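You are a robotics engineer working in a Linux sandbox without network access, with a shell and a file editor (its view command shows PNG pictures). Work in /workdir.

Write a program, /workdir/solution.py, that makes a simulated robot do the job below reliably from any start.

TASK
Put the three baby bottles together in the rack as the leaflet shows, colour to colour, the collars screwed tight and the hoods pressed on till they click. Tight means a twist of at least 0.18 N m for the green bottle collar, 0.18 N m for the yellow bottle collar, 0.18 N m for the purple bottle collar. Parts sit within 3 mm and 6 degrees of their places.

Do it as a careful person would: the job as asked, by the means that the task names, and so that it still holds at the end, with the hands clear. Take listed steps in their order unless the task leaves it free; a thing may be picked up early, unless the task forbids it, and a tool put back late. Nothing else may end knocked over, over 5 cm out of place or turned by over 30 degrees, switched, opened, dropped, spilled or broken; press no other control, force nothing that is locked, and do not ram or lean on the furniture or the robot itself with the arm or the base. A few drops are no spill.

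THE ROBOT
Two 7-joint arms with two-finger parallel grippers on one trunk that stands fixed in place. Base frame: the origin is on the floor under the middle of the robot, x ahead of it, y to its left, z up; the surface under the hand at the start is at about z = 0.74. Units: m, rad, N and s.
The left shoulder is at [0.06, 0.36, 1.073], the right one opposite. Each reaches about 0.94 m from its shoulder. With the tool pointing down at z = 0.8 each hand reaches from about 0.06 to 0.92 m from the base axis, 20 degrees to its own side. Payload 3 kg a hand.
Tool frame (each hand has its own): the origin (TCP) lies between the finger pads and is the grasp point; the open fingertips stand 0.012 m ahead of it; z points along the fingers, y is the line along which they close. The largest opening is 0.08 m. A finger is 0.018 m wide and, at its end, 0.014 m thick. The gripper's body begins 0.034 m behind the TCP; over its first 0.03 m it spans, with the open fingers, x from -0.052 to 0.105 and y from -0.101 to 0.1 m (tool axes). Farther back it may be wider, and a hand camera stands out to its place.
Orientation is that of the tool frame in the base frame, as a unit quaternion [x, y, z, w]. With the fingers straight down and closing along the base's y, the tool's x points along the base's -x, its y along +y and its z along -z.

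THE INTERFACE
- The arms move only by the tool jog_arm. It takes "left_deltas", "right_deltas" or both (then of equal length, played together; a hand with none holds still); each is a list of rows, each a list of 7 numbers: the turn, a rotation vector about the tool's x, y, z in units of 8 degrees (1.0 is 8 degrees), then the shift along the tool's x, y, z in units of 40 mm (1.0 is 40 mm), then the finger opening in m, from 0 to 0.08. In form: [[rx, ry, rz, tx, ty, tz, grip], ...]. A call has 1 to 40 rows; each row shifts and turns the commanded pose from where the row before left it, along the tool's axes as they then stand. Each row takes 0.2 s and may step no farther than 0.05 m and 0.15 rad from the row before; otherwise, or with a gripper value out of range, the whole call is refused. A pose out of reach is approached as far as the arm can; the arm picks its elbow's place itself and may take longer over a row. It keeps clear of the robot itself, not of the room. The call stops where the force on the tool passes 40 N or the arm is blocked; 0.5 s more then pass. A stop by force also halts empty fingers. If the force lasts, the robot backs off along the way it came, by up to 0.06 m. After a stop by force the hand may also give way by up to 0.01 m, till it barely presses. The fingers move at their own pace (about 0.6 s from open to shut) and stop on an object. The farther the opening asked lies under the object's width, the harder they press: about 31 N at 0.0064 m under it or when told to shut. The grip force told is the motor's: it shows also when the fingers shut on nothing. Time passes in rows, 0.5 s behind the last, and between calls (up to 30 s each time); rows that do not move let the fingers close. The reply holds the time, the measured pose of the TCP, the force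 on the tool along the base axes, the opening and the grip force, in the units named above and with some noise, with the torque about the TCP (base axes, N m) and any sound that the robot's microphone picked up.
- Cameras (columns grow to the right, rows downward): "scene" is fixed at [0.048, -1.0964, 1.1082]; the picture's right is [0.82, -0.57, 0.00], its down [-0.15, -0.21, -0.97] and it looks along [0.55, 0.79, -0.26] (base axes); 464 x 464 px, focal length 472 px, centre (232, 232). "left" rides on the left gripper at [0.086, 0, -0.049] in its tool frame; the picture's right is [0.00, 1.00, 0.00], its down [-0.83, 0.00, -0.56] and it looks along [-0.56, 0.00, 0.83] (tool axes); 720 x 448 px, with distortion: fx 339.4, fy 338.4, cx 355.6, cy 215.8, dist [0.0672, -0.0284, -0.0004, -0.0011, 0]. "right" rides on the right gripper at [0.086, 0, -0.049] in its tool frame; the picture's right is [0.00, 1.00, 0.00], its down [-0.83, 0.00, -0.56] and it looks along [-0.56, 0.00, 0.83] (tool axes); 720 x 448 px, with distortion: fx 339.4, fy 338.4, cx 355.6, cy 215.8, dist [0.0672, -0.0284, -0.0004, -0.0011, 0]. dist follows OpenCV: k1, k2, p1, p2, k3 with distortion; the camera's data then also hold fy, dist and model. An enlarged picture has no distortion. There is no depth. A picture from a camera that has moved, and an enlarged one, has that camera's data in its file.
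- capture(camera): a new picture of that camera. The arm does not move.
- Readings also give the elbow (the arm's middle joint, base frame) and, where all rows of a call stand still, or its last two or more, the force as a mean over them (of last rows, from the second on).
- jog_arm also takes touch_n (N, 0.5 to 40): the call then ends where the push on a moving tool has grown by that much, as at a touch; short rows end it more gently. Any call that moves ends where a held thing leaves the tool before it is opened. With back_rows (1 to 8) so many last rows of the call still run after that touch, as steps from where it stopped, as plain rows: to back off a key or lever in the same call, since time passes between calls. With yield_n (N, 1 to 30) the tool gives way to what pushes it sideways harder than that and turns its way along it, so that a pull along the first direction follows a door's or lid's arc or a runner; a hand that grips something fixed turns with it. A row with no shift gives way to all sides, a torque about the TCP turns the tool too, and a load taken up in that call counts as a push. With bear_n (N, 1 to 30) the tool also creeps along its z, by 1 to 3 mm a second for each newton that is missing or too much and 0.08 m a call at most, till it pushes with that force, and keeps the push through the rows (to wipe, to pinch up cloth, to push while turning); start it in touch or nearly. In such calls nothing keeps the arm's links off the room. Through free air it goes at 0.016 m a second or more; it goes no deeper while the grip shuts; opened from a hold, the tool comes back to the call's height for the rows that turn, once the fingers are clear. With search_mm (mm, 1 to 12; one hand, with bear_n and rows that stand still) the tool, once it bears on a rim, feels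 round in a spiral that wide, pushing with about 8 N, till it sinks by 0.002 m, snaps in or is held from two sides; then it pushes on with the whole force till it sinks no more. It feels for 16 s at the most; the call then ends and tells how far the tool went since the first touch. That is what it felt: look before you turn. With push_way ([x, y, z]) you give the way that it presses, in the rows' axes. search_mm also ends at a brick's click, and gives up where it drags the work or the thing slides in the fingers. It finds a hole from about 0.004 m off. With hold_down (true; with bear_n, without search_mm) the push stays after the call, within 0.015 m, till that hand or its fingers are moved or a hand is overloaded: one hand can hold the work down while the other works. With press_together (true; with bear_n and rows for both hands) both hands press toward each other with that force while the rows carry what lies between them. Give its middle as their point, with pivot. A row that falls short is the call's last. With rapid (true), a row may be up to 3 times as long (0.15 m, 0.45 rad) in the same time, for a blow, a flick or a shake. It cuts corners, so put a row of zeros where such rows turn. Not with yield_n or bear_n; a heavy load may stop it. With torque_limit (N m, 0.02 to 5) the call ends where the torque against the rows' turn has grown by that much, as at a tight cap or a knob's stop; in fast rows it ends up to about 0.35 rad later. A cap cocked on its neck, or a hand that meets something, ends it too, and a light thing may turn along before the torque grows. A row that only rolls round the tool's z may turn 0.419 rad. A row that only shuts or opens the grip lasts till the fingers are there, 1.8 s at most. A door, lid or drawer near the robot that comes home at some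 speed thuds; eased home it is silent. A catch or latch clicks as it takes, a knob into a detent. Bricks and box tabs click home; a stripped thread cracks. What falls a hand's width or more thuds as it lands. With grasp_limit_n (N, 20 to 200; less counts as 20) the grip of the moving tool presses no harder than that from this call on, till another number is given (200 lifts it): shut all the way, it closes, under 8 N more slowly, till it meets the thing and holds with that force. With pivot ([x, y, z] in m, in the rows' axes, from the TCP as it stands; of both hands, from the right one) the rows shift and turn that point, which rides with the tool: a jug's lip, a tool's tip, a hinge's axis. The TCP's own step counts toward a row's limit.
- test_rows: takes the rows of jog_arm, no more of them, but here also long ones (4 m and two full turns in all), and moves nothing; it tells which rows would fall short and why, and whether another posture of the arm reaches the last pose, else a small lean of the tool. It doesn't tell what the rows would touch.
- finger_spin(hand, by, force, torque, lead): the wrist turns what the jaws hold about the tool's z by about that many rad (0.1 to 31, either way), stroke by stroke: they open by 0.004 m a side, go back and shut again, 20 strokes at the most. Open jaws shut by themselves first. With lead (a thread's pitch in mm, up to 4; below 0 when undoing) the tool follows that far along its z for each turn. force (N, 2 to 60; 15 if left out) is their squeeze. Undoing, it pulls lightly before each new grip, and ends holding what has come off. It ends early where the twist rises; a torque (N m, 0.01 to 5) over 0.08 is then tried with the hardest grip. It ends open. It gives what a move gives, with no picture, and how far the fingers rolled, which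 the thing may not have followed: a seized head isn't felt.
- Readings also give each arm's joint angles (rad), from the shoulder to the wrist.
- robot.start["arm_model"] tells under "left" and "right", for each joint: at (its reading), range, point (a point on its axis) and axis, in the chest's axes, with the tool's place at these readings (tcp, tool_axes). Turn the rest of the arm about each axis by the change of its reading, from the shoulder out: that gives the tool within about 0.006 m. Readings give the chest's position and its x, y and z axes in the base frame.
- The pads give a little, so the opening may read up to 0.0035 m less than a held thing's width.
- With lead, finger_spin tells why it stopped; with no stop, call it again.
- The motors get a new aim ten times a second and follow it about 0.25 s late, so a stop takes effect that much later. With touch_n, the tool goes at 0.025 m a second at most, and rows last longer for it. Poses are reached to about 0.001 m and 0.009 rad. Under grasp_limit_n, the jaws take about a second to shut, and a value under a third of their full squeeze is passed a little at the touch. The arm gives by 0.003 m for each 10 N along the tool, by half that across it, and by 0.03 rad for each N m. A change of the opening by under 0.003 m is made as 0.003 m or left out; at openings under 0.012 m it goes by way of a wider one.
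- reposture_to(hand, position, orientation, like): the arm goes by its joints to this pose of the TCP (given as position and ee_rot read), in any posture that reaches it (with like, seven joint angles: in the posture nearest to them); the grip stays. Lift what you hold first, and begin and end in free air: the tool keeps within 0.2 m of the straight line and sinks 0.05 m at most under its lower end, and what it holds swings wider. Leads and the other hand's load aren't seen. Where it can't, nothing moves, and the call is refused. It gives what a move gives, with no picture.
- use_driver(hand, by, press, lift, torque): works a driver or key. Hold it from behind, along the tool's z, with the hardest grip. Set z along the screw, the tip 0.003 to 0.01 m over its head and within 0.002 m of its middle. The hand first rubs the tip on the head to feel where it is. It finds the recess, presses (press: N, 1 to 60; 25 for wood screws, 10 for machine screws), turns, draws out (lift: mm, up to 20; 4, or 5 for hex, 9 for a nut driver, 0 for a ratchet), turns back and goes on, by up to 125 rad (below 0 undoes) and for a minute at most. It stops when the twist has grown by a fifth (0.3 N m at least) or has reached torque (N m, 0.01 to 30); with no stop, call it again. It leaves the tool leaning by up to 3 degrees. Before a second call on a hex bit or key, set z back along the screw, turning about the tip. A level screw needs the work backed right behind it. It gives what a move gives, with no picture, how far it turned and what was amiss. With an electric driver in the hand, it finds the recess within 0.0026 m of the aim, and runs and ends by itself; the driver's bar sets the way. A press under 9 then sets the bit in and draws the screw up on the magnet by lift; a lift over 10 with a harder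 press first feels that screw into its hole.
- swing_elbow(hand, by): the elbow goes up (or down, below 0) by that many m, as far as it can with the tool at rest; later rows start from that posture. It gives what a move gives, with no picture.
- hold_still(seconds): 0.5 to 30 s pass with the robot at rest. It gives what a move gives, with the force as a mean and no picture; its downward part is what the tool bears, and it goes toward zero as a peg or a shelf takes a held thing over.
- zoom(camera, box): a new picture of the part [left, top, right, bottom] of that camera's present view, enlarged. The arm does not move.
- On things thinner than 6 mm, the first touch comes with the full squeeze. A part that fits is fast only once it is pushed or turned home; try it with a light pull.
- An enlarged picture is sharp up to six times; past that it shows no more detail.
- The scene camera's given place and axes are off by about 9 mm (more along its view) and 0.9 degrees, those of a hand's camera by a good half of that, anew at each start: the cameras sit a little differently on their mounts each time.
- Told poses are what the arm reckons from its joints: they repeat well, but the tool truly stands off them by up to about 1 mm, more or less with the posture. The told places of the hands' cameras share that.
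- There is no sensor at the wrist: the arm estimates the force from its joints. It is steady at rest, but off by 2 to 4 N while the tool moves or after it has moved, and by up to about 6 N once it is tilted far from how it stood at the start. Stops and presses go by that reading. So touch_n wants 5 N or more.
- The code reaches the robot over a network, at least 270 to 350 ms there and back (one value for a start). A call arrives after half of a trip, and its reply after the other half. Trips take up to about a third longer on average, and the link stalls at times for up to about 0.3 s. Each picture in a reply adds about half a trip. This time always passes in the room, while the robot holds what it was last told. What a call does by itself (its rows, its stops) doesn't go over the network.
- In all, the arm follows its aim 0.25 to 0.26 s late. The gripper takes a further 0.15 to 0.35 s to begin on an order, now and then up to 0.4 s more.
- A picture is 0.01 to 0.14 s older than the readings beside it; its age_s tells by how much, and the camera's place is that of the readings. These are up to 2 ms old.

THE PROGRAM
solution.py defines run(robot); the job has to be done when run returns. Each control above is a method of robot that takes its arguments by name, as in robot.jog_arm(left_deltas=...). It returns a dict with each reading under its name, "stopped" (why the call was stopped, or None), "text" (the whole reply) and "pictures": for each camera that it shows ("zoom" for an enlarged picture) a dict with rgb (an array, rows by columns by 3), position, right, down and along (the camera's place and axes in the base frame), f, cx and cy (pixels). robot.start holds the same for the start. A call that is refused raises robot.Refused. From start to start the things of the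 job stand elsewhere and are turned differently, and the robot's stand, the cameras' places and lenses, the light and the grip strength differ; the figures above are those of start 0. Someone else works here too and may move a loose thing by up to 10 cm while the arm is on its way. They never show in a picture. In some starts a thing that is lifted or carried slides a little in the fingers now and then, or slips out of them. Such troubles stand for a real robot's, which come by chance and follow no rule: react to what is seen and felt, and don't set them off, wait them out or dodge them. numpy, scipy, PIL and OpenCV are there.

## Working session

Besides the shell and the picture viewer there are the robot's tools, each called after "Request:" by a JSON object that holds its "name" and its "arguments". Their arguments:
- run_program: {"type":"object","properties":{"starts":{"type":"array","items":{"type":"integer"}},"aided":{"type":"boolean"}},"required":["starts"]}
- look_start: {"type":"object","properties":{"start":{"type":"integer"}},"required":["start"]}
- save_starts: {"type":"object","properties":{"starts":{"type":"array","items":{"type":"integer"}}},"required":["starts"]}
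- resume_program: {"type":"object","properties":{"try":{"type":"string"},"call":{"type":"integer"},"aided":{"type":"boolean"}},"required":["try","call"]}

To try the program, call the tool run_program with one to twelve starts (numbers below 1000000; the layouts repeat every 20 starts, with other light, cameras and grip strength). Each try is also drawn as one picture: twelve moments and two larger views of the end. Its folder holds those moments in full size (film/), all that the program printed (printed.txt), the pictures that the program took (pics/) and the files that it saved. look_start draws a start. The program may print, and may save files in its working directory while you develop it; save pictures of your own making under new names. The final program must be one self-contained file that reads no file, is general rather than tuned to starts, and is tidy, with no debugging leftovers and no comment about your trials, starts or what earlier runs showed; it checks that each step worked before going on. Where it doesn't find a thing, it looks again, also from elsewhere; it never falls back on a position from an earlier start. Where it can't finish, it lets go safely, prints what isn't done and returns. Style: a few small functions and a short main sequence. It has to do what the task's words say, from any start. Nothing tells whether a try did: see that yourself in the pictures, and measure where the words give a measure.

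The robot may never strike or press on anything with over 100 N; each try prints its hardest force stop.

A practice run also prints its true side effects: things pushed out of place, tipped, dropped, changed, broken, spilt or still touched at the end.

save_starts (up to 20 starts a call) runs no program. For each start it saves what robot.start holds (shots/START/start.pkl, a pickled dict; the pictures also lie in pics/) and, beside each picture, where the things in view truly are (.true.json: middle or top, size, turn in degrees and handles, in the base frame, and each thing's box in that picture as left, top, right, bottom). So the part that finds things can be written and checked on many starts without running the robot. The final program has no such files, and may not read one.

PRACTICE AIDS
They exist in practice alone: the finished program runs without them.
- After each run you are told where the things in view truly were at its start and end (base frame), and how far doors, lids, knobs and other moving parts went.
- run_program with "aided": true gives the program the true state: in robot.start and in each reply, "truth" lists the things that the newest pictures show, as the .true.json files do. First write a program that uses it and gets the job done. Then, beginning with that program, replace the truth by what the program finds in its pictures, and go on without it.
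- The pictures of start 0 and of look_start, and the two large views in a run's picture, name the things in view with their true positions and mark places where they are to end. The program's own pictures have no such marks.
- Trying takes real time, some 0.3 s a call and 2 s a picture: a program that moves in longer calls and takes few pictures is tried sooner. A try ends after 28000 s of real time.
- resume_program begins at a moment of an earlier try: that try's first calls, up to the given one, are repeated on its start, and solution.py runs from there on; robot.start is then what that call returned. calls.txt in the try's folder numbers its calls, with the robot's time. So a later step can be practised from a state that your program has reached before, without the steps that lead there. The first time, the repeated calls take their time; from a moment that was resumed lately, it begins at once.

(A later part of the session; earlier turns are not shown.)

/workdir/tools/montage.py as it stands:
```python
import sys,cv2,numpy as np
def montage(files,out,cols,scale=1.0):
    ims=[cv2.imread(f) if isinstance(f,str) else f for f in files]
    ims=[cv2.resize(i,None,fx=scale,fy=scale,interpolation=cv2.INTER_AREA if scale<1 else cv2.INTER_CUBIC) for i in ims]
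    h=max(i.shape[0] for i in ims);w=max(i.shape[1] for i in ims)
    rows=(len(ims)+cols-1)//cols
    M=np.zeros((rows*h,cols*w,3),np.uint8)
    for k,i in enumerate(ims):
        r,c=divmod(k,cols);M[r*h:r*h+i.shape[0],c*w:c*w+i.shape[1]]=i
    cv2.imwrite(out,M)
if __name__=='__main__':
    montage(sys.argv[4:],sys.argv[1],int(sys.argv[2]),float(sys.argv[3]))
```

View /workdir/view/plan.png

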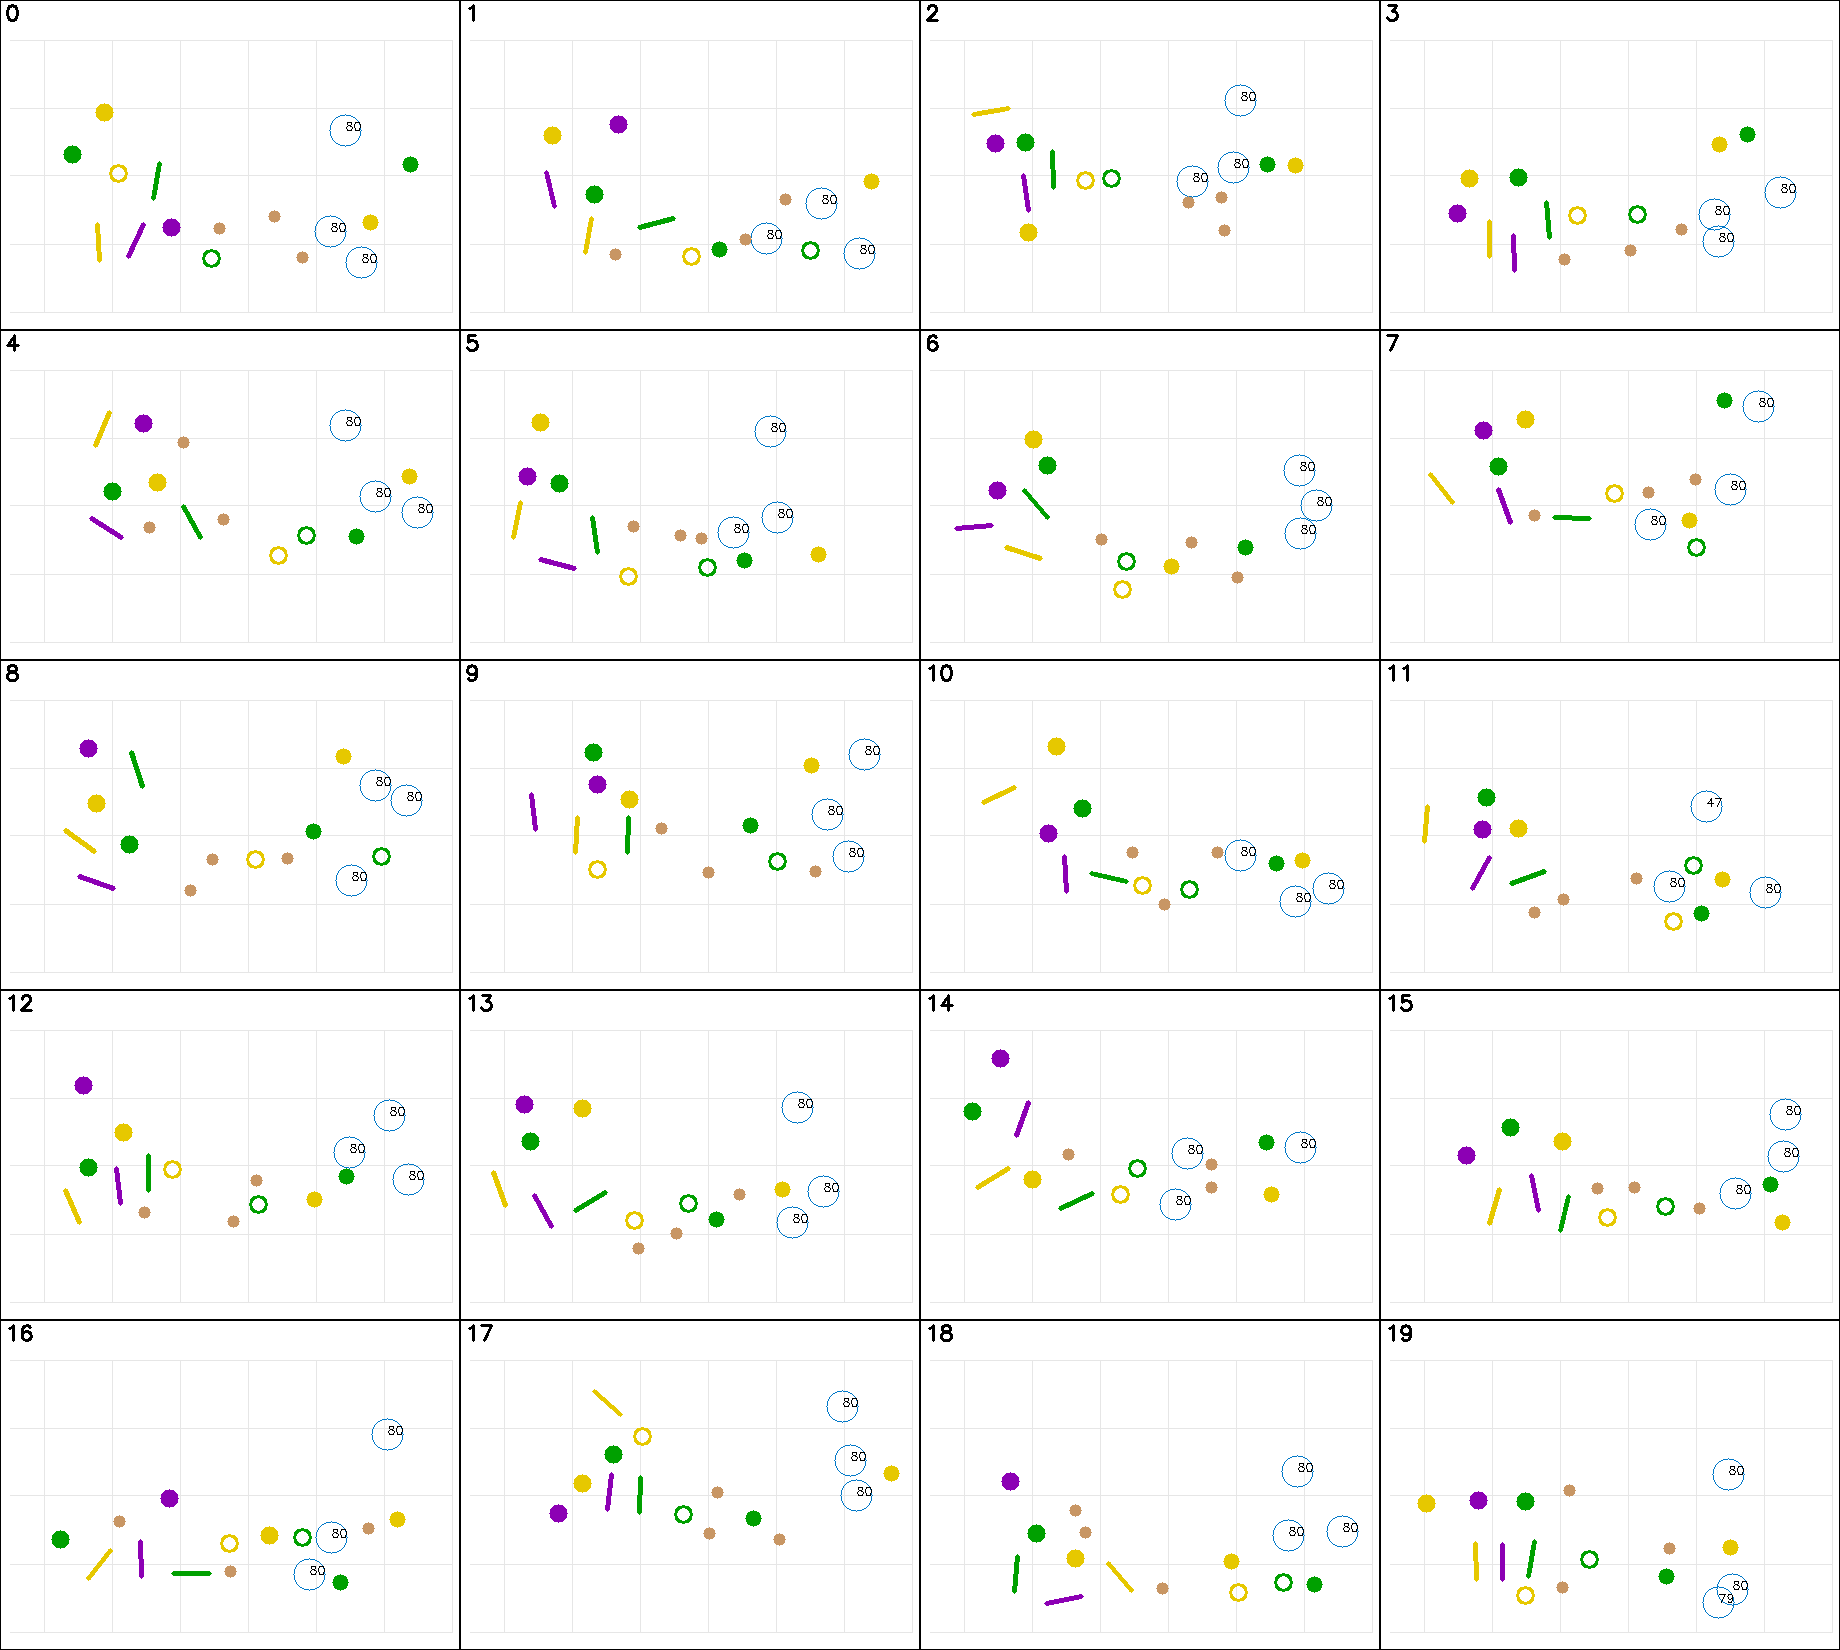

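```bash
cd /workdir; mkdir -p dev; cat > dev/base.py <<'E'
import numpy as np, cv2, pickle, time, os, sys
from scipy.spatial.transform import Rotation as Rot
DOWN=np.diag([-1.,1,-1])
def rz(a): return Rot.from_rotvec([0,0,a]).as_matrix()
def ry(a): return Rot.from_rotvec([0,a,0]).as_matrix()
def rx(a): return Rot.from_rotvec([a,0,0]).as_matrix()
D=np.radians
class B:
    def __init__(s,robot):
        s.r=robot; s.last=robot.start; s.grip={h:0.08 for h in('left','right')}; s.pics=[]
    def pose(s,h):
        return np.array(s.last[h+'_position']),Rot.from_quat(s.last[h+'_ee_rot']).as_matrix()
    def call(s,name,quiet=True,**k):
        r=getattr(s.r,name)(**k)
        if 'left_position' in r: s.last=r
        if not quiet: print(name,{a:b for a,b in k.items() if 'deltas' not in a},'\n',r['text'])
        return r
    def rows(s,h,ways,step=.04,turn=.13):
        p,R=s.pose(h);out=[]
        for q,Q in ways:
            q=np.array(q,float)
            rv=Rot.from_matrix(R.T@Q).as_rotvec()
            n=int(max(1,np.ceil(np.linalg.norm(q-p)/step),np.ceil(np.linalg.norm(rv)/turn)))
            dp=(q-p)/n;dR=Rot.from_rotvec(rv/n).as_matrix()
            for i in range(n):
                out.append([*(rv/n/D(8)),*(R.T@dp/.04),s.grip[h]]);R=R@dR
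            p=q
        return [[float(x) for x in r] for r in out]
    def go(s,h,*ways,step=.04,turn=.13,quiet=True,**k):
        rows=s.rows(h,ways,step,turn)
        for i in range(0,len(rows),40):
            r=s.call('jog_arm',quiet=quiet,**{h+'_deltas':rows[i:i+40]},**k)
            if r['stopped']: break
        p,R=s.pose(h)
        print('go',h,np.round(ways[-1][0],4),'err',np.round((p-ways[-1][0])*1000,1),round(np.degrees(Rot.from_matrix(R.T@ways[-1][1]).magnitude()),2),r['stopped'],'F',r[h+'_ft_force'],'w',r[h+'_gripper_width'],'t',r['clock'],list(r['pictures']))
        return r
    def jaw(s,h,w,**k):
        s.grip[h]=w
        r=s.call('jog_arm',**{h+'_deltas':[[0,0,0,0,0,0,w]]},**k)
        print('jaw',h,w,r[h+'_gripper_width'],r[h+'_gripper_force'],r[h+'_ft_force'],r['stopped'])
        return r
    def cap(s,h):
        r=s.call('capture',camera=h);return r['pictures'][h]
    def zoom(s,h,box):
        r=s.call('zoom',camera=h,box=[int(x) for x in box]);return r['pictures']['zoom']
CAMP=np.array([.086,0,-.049]); CAMA=np.arcsin(.5625)
def campose(c,yaw,pitch):
    "tool pose for camera at c, looking toward heading yaw, pitch away from straight down"
    R=rz(yaw)@ry(-(pitch-CAMA))@DOWN
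    return np.array(c)-R@CAMP,R
E
cat > dev/e1.py <<'E'
def run(robot):
    b=B(robot)
    print(os.getcwd(),os.listdir('.'),sys.version,[a for a in dir(robot) if a[0]!='_'])
    print(robot.start.get('truth'))
    r=b.go('right',campose([.58,-.21,1.08],0,D(55)),quiet=False)
    b.cap('right')
    for x in (150,290,430):
        for y in (60,160,260):
            z=b.zoom('right',[x,y,x+160,y+110])
    print({k:(v if k!='rgb' else v.shape) for k,v in z.items()})
    r=b.go('right',campose([.5,-.3,1.15],0,D(0)),quiet=False)
    b.cap('right')
    r=b.go('left',campose([.55,.2,1.15],0,D(0)),quiet=False)
    b.cap('left')
E
cat dev/base.py dev/e1.py > solution.py
```

```text
(no output)
```

Request:
{"name": "run_program", "arguments": {"starts": [0], "aided": true}}

```text
start 0: the program ran to its end; ended at 12 s after 15 calls; force stops 0; side effects: none; picture: runs/003_start0/film.png
truly, at the start (base frame, m): green banded baby bottle middle [0.663, 0.317, 0.799], turned 114.0 degrees; green handle ring middle [0.586, 0.069, 0.765], turned 171.0 degrees; vent straw middle [0.346, -0.535, 0.752], turned -177.0 degrees; bottle teat middle [0.445, -0.115, 0.759], turned 170.0 degrees; yellow banded baby bottle middle [0.787, 0.221, 0.799], turned 149.0 degrees; yellow handle ring middle [0.404, 0.239, 0.765], turned 3.0 degrees; vent straw middle [0.734, -0.488, 0.752], turned 50.0 degrees; bottle teat middle [0.359, -0.359, 0.759], turned -69.0 degrees; purple banded baby bottle middle [0.45, 0.024, 0.799], turned -173.0 degrees; purple handle ring middle [0.41, 0.13, 0.765], turned -25.0 degrees; vent straw middle [0.437, -0.444, 0.752], turned 165.0 degrees; bottle teat middle [0.48, -0.278, 0.759], turned 55.0 degrees; green bottle collar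 middle [0.358, -0.093, 0.75], turned 122.0 degrees; green bottle hood middle [0.635, -0.678, 0.764], turned 49.0 degrees; yellow bottle collar middle [0.606, 0.181, 0.75], turned 172.0 degrees; yellow bottle hood middle [0.464, -0.561, 0.764], turned 70.0 degrees
truly, at the end (base frame, m): green banded baby bottle middle [0.663, 0.317, 0.799], turned 114.0 degrees; green handle ring middle [0.586, 0.069, 0.765], turned 171.0 degrees; vent straw middle [0.346, -0.535, 0.752], turned -177.0 degrees; bottle teat middle [0.445, -0.115, 0.759], turned 170.0 degrees; yellow banded baby bottle middle [0.787, 0.221, 0.799], turned 149.0 degrees; yellow handle ring middle [0.404, 0.239, 0.765], turned 3.0 degrees; vent straw middle [0.734, -0.488, 0.752], turned 50.0 degrees; bottle teat middle [0.359, -0.359, 0.759], turned -69.0 degrees; purple banded baby bottle middle [0.45, 0.024, 0.799], turned -173.0 degrees; purple handle ring middle [0.41, 0.13, 0.765], turned -25.0 degrees; vent straw middle [0.437, -0.444, 0.752], turned 165.0 degrees; bottle teat middle [0.48, -0.278, 0.759], turned 55.0 degrees; green bottle collar middle [0.358, -0.093, 0.75], turned 122.0 degrees; green bottle hood middle [0.635, -0.678, 0.764], turned 49.0 degrees; yellow bottle collar middle [0.606, 0.181, 0.75], turned 172.0 degrees; yellow bottle hood middle [0.464, -0.561, 0.764], turned 70.0 degrees
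th: 0.08
right_gripper_force: 0.0
right_joint angles: [0.195, 0.115, 0.056, 2.054, -0.161, 0.621, 0.363]
right_elbow: [0.175, -0.3319, 1.3772]
right joints allow a turn about the tool's z of: [1.745, -4.014]
chest position: [-0.0002, -0.0, 1.073]
chest axes: [[1.0, 0.0, 0.0001], [0.0, 1.0, 0.0], [-0.0001, 0.0, 1.0]]
go right [ 0.6778 -0.21    1.0647] err [-0.1  0.8  0.6] 0.24 None F [2.2, 2.5, -1.5] w 0.08 t 1.3 []
{'position': array([ 0.5799, -0.2097,  1.0791]), 'right': array([-0.0019,  1.    ,  0.0018]), 'down': array([ 5.720e-01, -4.000e-04,  8.203e-01]), 'along': array([ 0.8203,  0.0026, -0.572 ]), 'f': 1398.8, 'cx': -263.7, 'cy': -178.7, 'age_s': 0.043, 'rgb': (450, 720, 3)}
jog_arm {} 
 clock: 8.9
left_position: [0.5138, 0.2984, 1.0734]
left_ee_rot: [0.0, 1.0, 0.0, 0.0]
left_ft_force: [-0.1, 1.2, -1.5]
left_moment: [-0.07, -0.09, 0.0]
left_gripper_width: 0.08
left_gripper_force: 0.0
left_joint angles: [0.047, -0.271, 0.082, 2.36, 0.026, 1.051, 0.113]
left_elbow: [0.0548, 0.3532, 1.3989]
right_position: [0.5436, -0.3012, 1.0613]
right_ee_rot: [0.0, 0.955, 0.0, -0.296]
right_ft_force: [-1.8, 0.2, -1.6]
right_moment: [0.03, 0.04, -0.24]
right_gripper_width: 0.08
right_gripper_force: 0.0
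right_joint angles: [0.086, 0.211, 0.012, 1.785, 0.054, 1.744, 0.091]
right_elbow: [0.2059, -0.3459, 1.3651]
right joints allow a turn about the tool's z of: [1.92, -3.84]
chest position: [0.0, -0.0, 1.073]
chest axes: [[1.0, 0.0, -0.0001], [0.0, 1.0, 0.0], [0.0001, 0.0, 1.0]]
go right [ 0.5435 -0.3     1.0611] err [ 0.1 -1.2  0.2] 0.21 None F [-1.8, 0.2, -1.6] w 0.08 t 8.9 []
jog_arm {} 
 clock: 11.2
left_position: [0.593, 0.2003, 1.061]
left_ee_rot: [0.0, 0.956, -0.001, -0.294]
left_ft_force: [-0.2, -1.9, 0.8]
left_moment: [-0.01, 0.06, 0.07]
left_gripper_width: 0.08
left_gripper_force: 0.1
left_joint angles: [0.117, 0.428, 0.148, 1.478, 0.093, 1.815, 0.267]
left_elbow: [0.263, 0.324, 1.3271]
right_position: [0.5434, -0.3007, 1.0617]
right_ee_rot: [0.0, 0.955, -0.001, -0.296]
right_ft_force: [-1.5, -0.9, 0.2]
right_moment: [0.01, -0.08, -0.29]
right_gripper_width: 0.08
right_gripper_force: 0.0
right_joint angles: [0.087, 0.211, 0.012, 1.784, 0.052, 1.745, 0.091]
right_elbow: [0.2059, -0.3459, 1.3651]
left joints allow a turn about the tool's z of: [4.712, -1.92]
chest position: [-0.0003, -0.0, 1.073]
chest axes: [[1.0, 0.0, 0.0002], [0.0, 1.0, 0.0], [-0.0002, 0.0, 1.0]]
go left [0.5935 0.2    1.0611] err [-0.5  0.3 -0.1] 0.12 None F [-0.2, -1.9, 0.8] w 0.08 t 11.2 []
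```

```bash
cd /workdir; ls runs/003_start0 runs/003_start0/pics; head -c 900 runs/003_start0/printed.txt; cat runs/003_start0/calls.txt; python3 tools/montage.py view/a.png 3 0.85 $(ls runs/003_start0/pics/*zoom*.png | awk '{a[NR]=$0} END{split("1 4 7 2 5 8 3 6 9",o," ");for(i=1;i<=9;i++)print a[o[i]]}'); python3 -c "
import cv2;i=cv2.imread('view/a.png');cv2.imwrite('view/a.png',i[::-1,::-1])"
```

```text
runs/003_start0:
calls.txt
film
film.png
pics
printed.txt
solution.py

runs/003_start0/pics:
000_left.json
000_left.png
000_right.json
000_right.png
000_scene.json
000_scene.png
002_right.json
002_right.png
003_zoom.json
003_zoom.png
004_zoom.json
004_zoom.png
005_zoom.json
005_zoom.png
006_zoom.json
006_zoom.png
007_zoom.json
007_zoom.png
008_zoom.json
008_zoom.png
009_zoom.json
009_zoom.png
011_zoom.json
011_zoom.png
012_zoom.json
012_zoom.png
014_right.json
014_right.png
017_left.json
017_left.png
/workdir/runs/003_start0 ['.link', 'solution.py', 'printed.txt', 'pics'] 3.13.15 (main, Aug  5 2026, 12:25:43) [GCC 15.3.0] ['Refused', 'start']
[{'name': 'green banded baby bottle', 'centre': [0.663, 0.317, 0.799], 'size': [0.056, 0.056, 0.118], 'yaw': 114.0, 'tilt': 0, 'foot_top_z': [0.74, 0.858]}, {'name': 'green handle ring', 'centre': [0.586, 0.069, 0.765], 'size': [0.105, 0.052, 0.05], 'yaw': 171.0, 'tilt': 0, 'foot_top_z': [0.74, 0.79]}, {'name': 'vent straw', 'centre': [0.346, -0.535, 0.752], 'size': [0.037, 0.037, 0.099], 'yaw': -177.0, 'tilt': 80, 'foot_top_z': [0.722, 0.781]}, {'name': 'bottle teat', 'centre': [0.445, -0.115, 0.759], 'size': [0.037, 0.037, 0.038], 'yaw': 170.0, 'tilt': 0, 'foot_top_z': [0.74, 0.778]}, {'name': 'yellow banded baby bottle', 'centre': [0.787, 0.221, 0.799], 'size': [0.056, 0.056, 0.118], 'yaw': 149.0, 'tilt': 0, 'foot_top_z': [0.74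, 0.858]}, {'na1 1.3 s jog_arm
2 1.6 s capture
3 2.1 s zoom
4 2.7 s zoom
5 3.1 s zoom
6 3.7 s zoom
7 4.2 s zoom
8 4.7 s zoom
9 5.2 s zoom
10 5.7 s zoom
11 6.2 s zoom
12 8.9 s jog_arm
13 9.2 s capture
14 11.2 s jog_arm
15 11.6 s capture
```

View /workdir/view/a.png

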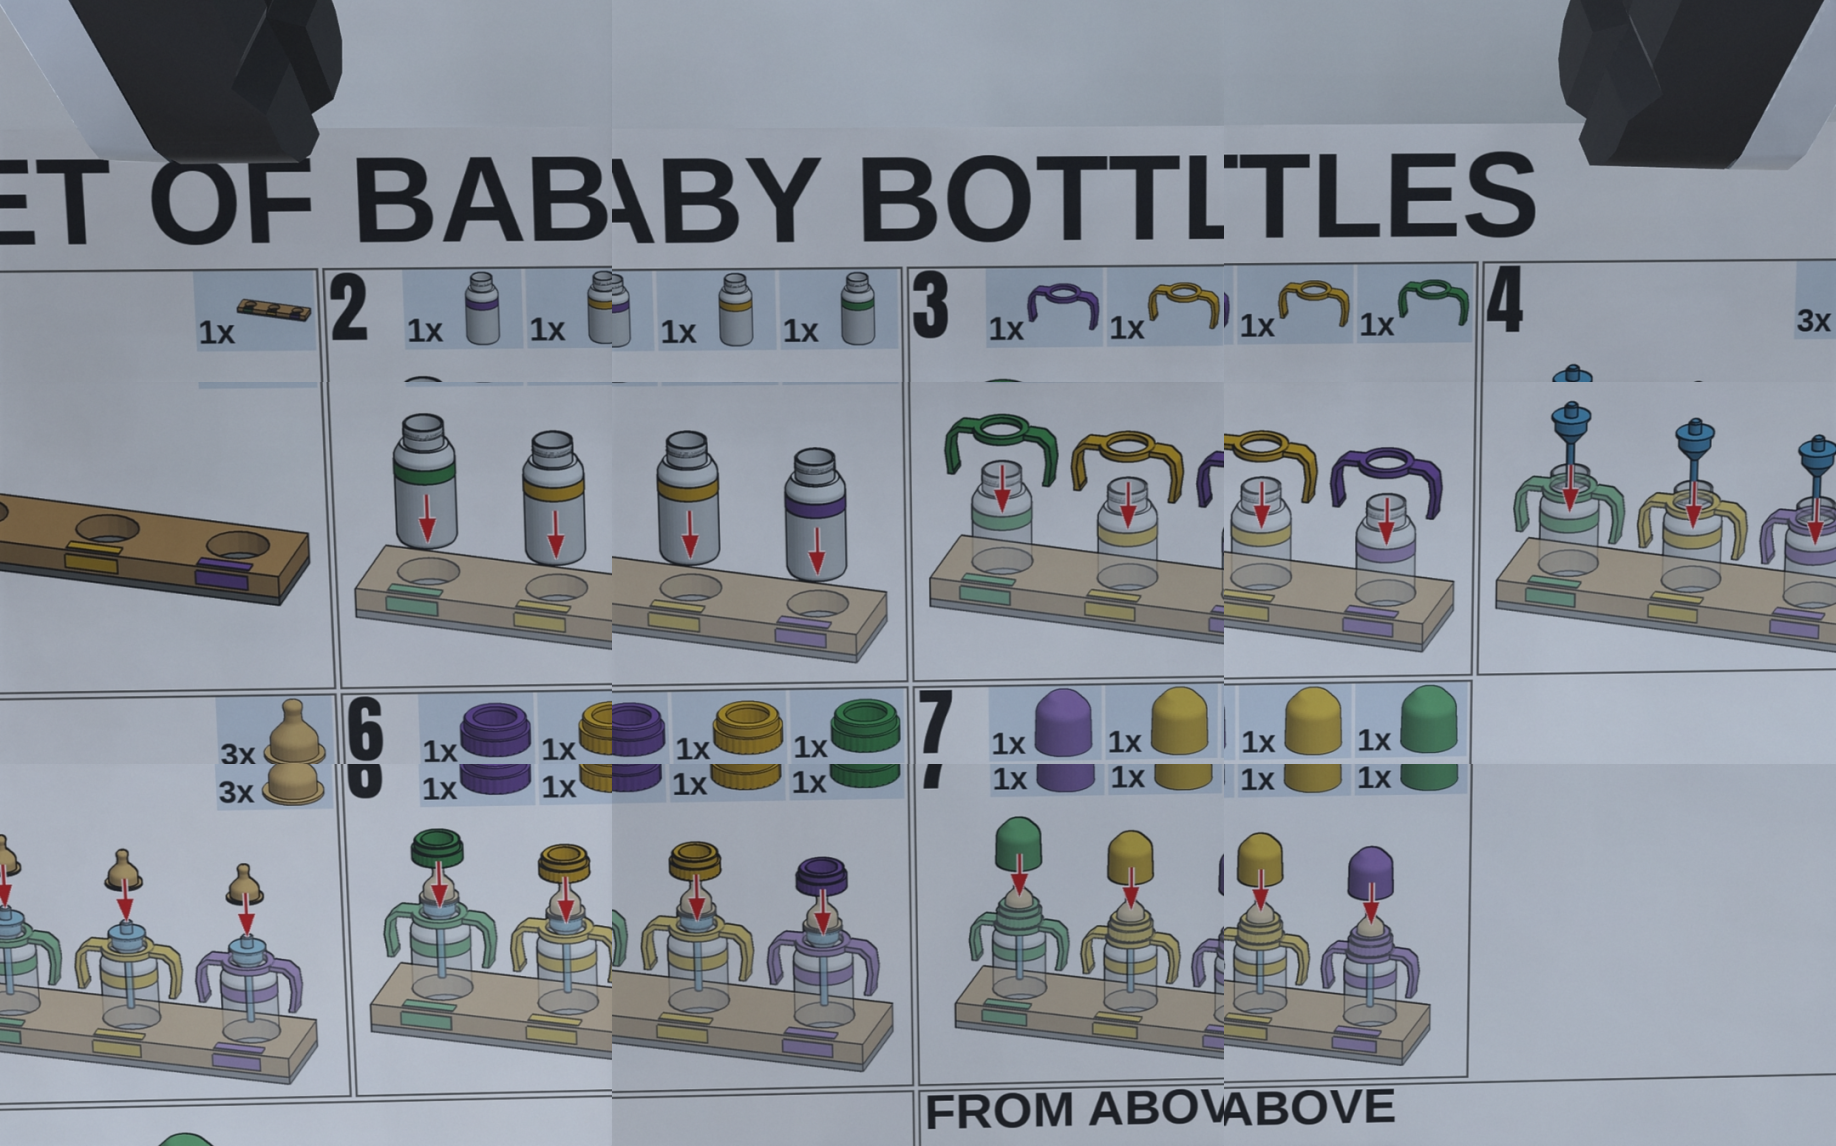

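```bash
cd /workdir; python3 tools/montage.py view/a.png 2 1.3 runs/003_start0/pics/014_right.png runs/003_start0/pics/017_left.png
```

```text
(no output)
```

View /workdir/view/a.png

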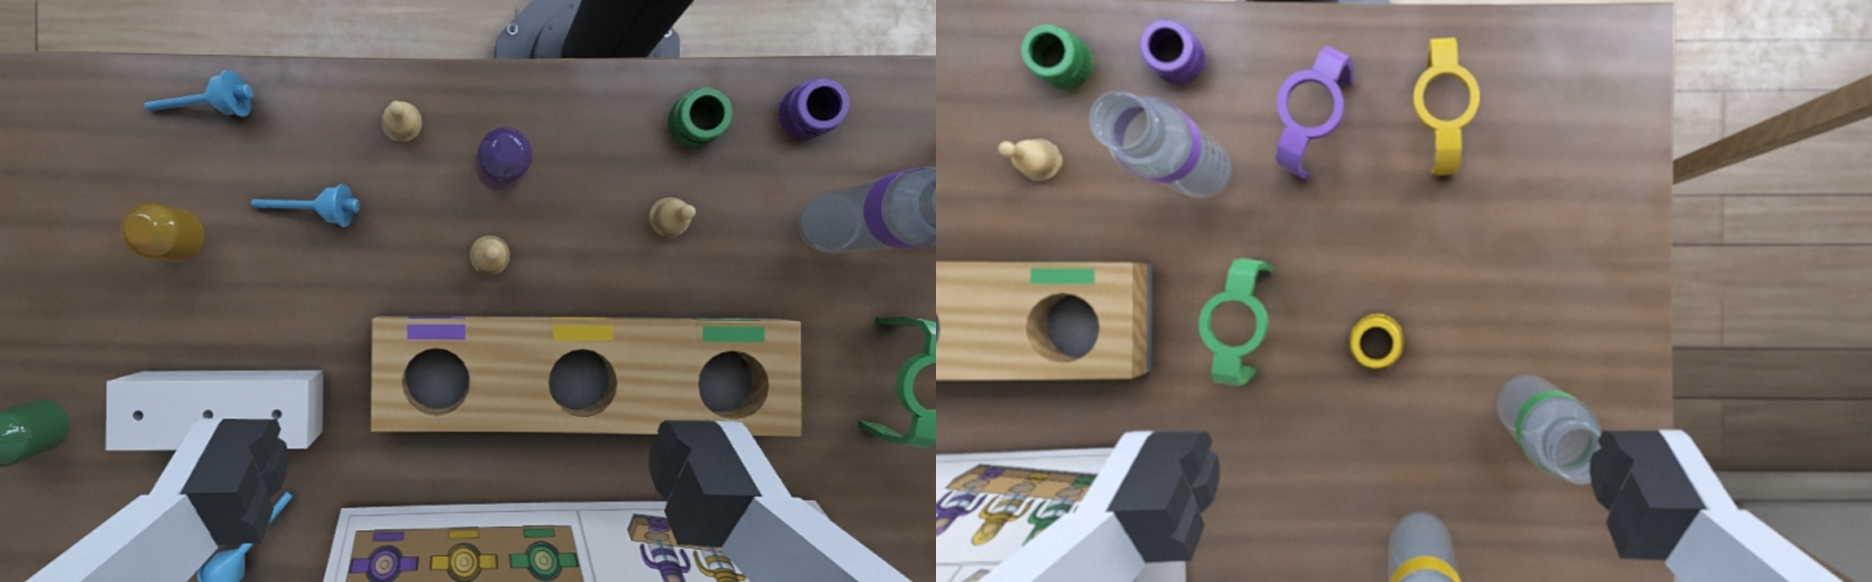

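View /workdir/runs/003_start0/film.png

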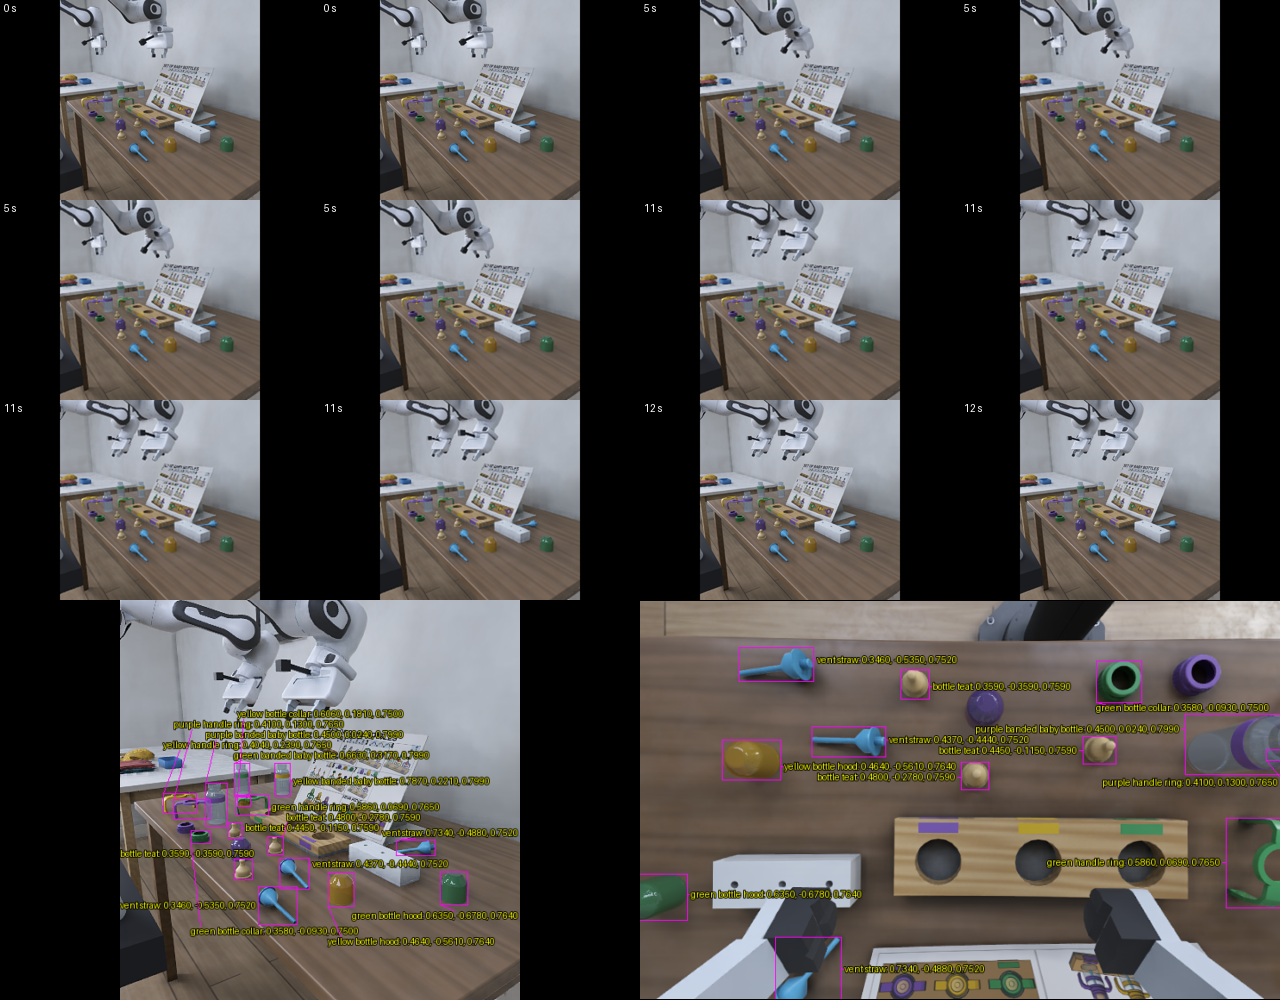

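```bash
cd /workdir; cat >> dev/base.py <<'E'
def campic(b,h):
    p,R=b.pose(h)
    return dict(position=p+R@CAMP,right=R[:,1],down=R@np.array([-np.cos(CAMA),0,-np.sin(CAMA)]),along=R@np.array([-np.sin(CAMA),0,np.cos(CAMA)]),f=339.4,cx=355.6,cy=215.8)
def proj(c,P):
    d=np.asarray(P)-c['position'];z=d@c['along']
    return np.stack([c['cx']+c['f']*(d@c['right'])/z,c['cy']+c['f']*(d@c['down'])/z],-1),z
def zoomat(b,h,P,size,tag):
    (u,v),z=proj(campic(b,h),np.array(P));r=max(40,339*size/z/2)
    im=b.zoom(h,[max(0,u-r),max(0,v-r),min(720,u+r),min(448,v+r)])
    cv2.imwrite(tag+'.png',im['rgb'][...,::-1]);pickle.dump(im,open(tag+'.pkl','wb'))
    return im
def view(b,h,P,yaw,pitch,dist,off=0):
    a=np.array([np.cos(yaw)*np.sin(pitch),np.sin(yaw)*np.sin(pitch),-np.cos(pitch)])
    return campose(np.array(P)-dist*a,yaw,pitch-off)
E
cat > dev/e2.py <<'E'
def run(robot):
    b=B(robot)
    S=[.346,-.535,.752];T=[.359,-.359,.759];H=[.464,-.561,.764];C=[.358,-.093,.75]
    b.go('right',campose([.346,-.535,.96],0,D(10)));zoomat(b,'right',S,.13,'straw_top')
    b.go('right',campose([.359,-.359,.96],0,D(10)));zoomat(b,'right',T,.06,'teat_top')
    b.go('right',campose([.358,-.093,.96],0,D(10)));zoomat(b,'right',C,.07,'collar_top')
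    b.go('right',campose([.6,-.21,.98],0,D(10)));zoomat(b,'right',[.59,-.21,.77],.15,'rack_top')
    b.go('right',campose([.6,-.51,.98],0,D(10)));zoomat(b,'right',[.6,-.51,.77],.18,'stand_top')
    q=campose([.40,-.76,.80],D(90),D(60))
    b.go('right',(q[0]+[0,0,.2],q[1]),q)
    zoomat(b,'right',H,.08,'hood_side');zoomat(b,'right',S,.08,'straw_end');zoomat(b,'right',T,.06,'teat_side');zoomat(b,'right',[.6,-.5,.76],.2,'stand_side');zoomat(b,'right',C,.06,'collar_side0')
    b.go('right',(q[0]+[0,0,.25],q[1]))
    q=campose([.58,.5,.81],D(-90),D(60))
    b.go('left',(q[0]+[0,0,.25],q[1]),q)
    zoomat(b,'left',[.663,.317,.799],.14,'bottle_side');zoomat(b,'left',[.663,.317,.845],.07,'neck_side');zoomat(b,'left',[.404,.239,.765],.13,'ring_side');zoomat(b,'left',[.606,.181,.75],.06,'collar_side');zoomat(b,'left',[.586,.069,.765],.13,'ring_side2')
    b.go('left',(q[0]+[0,0,.25],q[1]),campose([.404,.239,.98],0,D(10)));zoomat(b,'left',[.404,.239,.78],.13,'ring_top')
    b.go('left',campose([.663,.317,1.03],0,D(10)));zoomat(b,'left',[.663,.317,.85],.07,'bottle_top')
E
cat dev/base.py dev/e2.py > solution.py
```

```text
(no output)
```

Request:
{"name": "run_program", "arguments": {"starts": [0]}}

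```text
start 0: the program ran to its end; ended at 40 s after 27 calls; force stops 0; side effects: none; picture: runs/004_start0/film.png
truly, at the start (base frame, m): green banded baby bottle middle [0.663, 0.317, 0.799], turned 114.0 degrees; green handle ring middle [0.586, 0.069, 0.765], turned 171.0 degrees; vent straw middle [0.346, -0.535, 0.752], turned -177.0 degrees; bottle teat middle [0.445, -0.115, 0.759], turned 170.0 degrees; yellow banded baby bottle middle [0.787, 0.221, 0.799], turned 149.0 degrees; yellow handle ring middle [0.404, 0.239, 0.765], turned 3.0 degrees; vent straw middle [0.734, -0.488, 0.752], turned 50.0 degrees; bottle teat middle [0.359, -0.359, 0.759], turned -69.0 degrees; purple banded baby bottle middle [0.45, 0.024, 0.799], turned -173.0 degrees; purple handle ring middle [0.41, 0.13, 0.765], turned -25.0 degrees; vent straw middle [0.437, -0.444, 0.752], turned 165.0 degrees; bottle teat middle [0.48, -0.278, 0.759], turned 55.0 degrees; green bottle collar middle [0.358, -0.093, 0.75], turned 122.0 degrees; green bottle hood middle [0.635, -0.678, 0.764], turned 49.0 degrees; yellow bottle collar middle [0.606, 0.181, 0.75], turned 172.0 degrees; yellow bottle hood middle [0.464, -0.561, 0.764], turned 70.0 degrees
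truly, at the end (base frame, m): green banded baby bottle middle [0.663, 0.317, 0.799], turned 114.0 degrees; green handle ring middle [0.586, 0.069, 0.765], turned 171.0 degrees; vent straw middle [0.346, -0.535, 0.752], turned -177.0 degrees; bottle teat middle [0.445, -0.115, 0.759], turned 170.0 degrees; yellow banded baby bottle middle [0.787, 0.221, 0.799], turned 149.0 degrees; yellow handle ring middle [0.404, 0.239, 0.765], turned 3.0 degrees; vent straw middle [0.734, -0.488, 0.752], turned 50.0 degrees; bottle teat middle [0.359, -0.359, 0.759], turned -69.0 degrees; purple banded baby bottle middle [0.45, 0.024, 0.799], turned -173.0 degrees; purple handle ring middle [0.41, 0.13, 0.765], turned -25.0 degrees; vent straw middle [0.437, -0.444, 0.752], turned 165.0 degrees; bottle teat middle [0.48, -0.278, 0.759], turned 55.0 degrees; green bottle collar middle [0.358, -0.093, 0.75], turned 122.0 degrees; green bottle hood middle [0.635, -0.678, 0.764], turned 49.0 degrees; yellow bottle collar middle [0.606, 0.181, 0.75], turned 172.0 degrees; yellow bottle hood middle [0.464, -0.561, 0.764], turned 70.0 degrees
go right [ 0.4043 -0.535   0.88  ] err [ 0.1 -0.7  0.1] 0.26 None F [-1.1, 0.9, -0.6] w 0.08 t 3.3 []
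go right [ 0.4173 -0.359   0.88  ] err [-0.1  1.2 -0.2] 0.38 None F [-1.3, -0.3, 1.0] w 0.08 t 5.7 []
go right [ 0.4163 -0.093   0.88  ] err [ 0.8 -0.9 -0.2] 0.39 None F [-1.6, 0.7, 0.1] w 0.08 t 8.4 []
go right [ 0.6583 -0.21    0.9   ] err [0.9 0.3 0.3] 0.23 None F [-1.6, 0.6, -1.2] w 0.08 t 11.1 []
go right [ 0.6583 -0.51    0.9   ] err [-0.7  0.9 -0.1] 0.27 None F [-0.8, 0.2, -0.8] w 0.08 t 14.1 []
go right [ 0.4    -0.6612  0.7933] err [-0.7 -0.5  2. ] 0.31 None F [0.0, -0.2, -0.4] w 0.08 t 19.3 []
go right [ 0.4    -0.6612  1.0433] err [ 1.3  0.9 -0.1] 0.44 None F [-2.0, 2.1, -2.4] w 0.08 t 24.2 []
go left [0.58   0.4012 0.8033] err [ 0.3  0.2 -0.2] 0.14 None F [-0.1, -0.5, -0.3] w 0.08 t 29.0 []
go left [0.4623 0.239  0.9   ] err [-0.5  0.7  0.1] 0.27 None F [0.1, -0.5, 2.1] w 0.08 t 36.7 []
go left [0.7213 0.317  0.95  ] err [ 0.1 -1.3 -0.8] 0.22 None F [-0.6, -1.1, 0.4] w 0.08 t 39.4 []
```

```bash
cd /workdir; cat > tools/m2.py <<'E'
import sys,cv2,numpy as np
# m2 out cols cell [-r] files : fit each into cell x cell
a=sys.argv[1:];out=a[0];cols=int(a[1]);cw,ch=(int(x) for x in (a[2].split('x')*2)[:2]);fs=a[3:]
rot=False
if fs[0]=='-r': rot=True;fs=fs[1:]
rows=(len(fs)+cols-1)//cols;M=np.zeros((rows*ch,cols*cw,3),np.uint8)
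for k,f in enumerate(fs):
    i=cv2.imread(f)
    if i is None: continue
    if rot:i=np.ascontiguousarray(i[::-1,::-1])
    s=min(cw/i.shape[1],ch/i.shape[0]);i=cv2.resize(i,None,fx=s,fy=s,interpolation=cv2.INTER_AREA)[:ch,:cw].copy()
    cv2.putText(i,f.split('/')[-1][:-4],(3,14),0,.5,(0,255,255),1)
    r,c=divmod(k,cols);M[r*ch:r*ch+i.shape[0],c*cw:c*cw+i.shape[1]]=i
cv2.imwrite(out,M)
E
cd runs/004_start0; python3 ../../tools/m2.py ../../view/a.png 4 460 -r *_top.png *_side*.png straw_end.png; ls *.png | wc -l; python3 -c "import cv2;print(cv2.imread('teat_side.png').shape)"
```

```text
18
(450, 720, 3)
```

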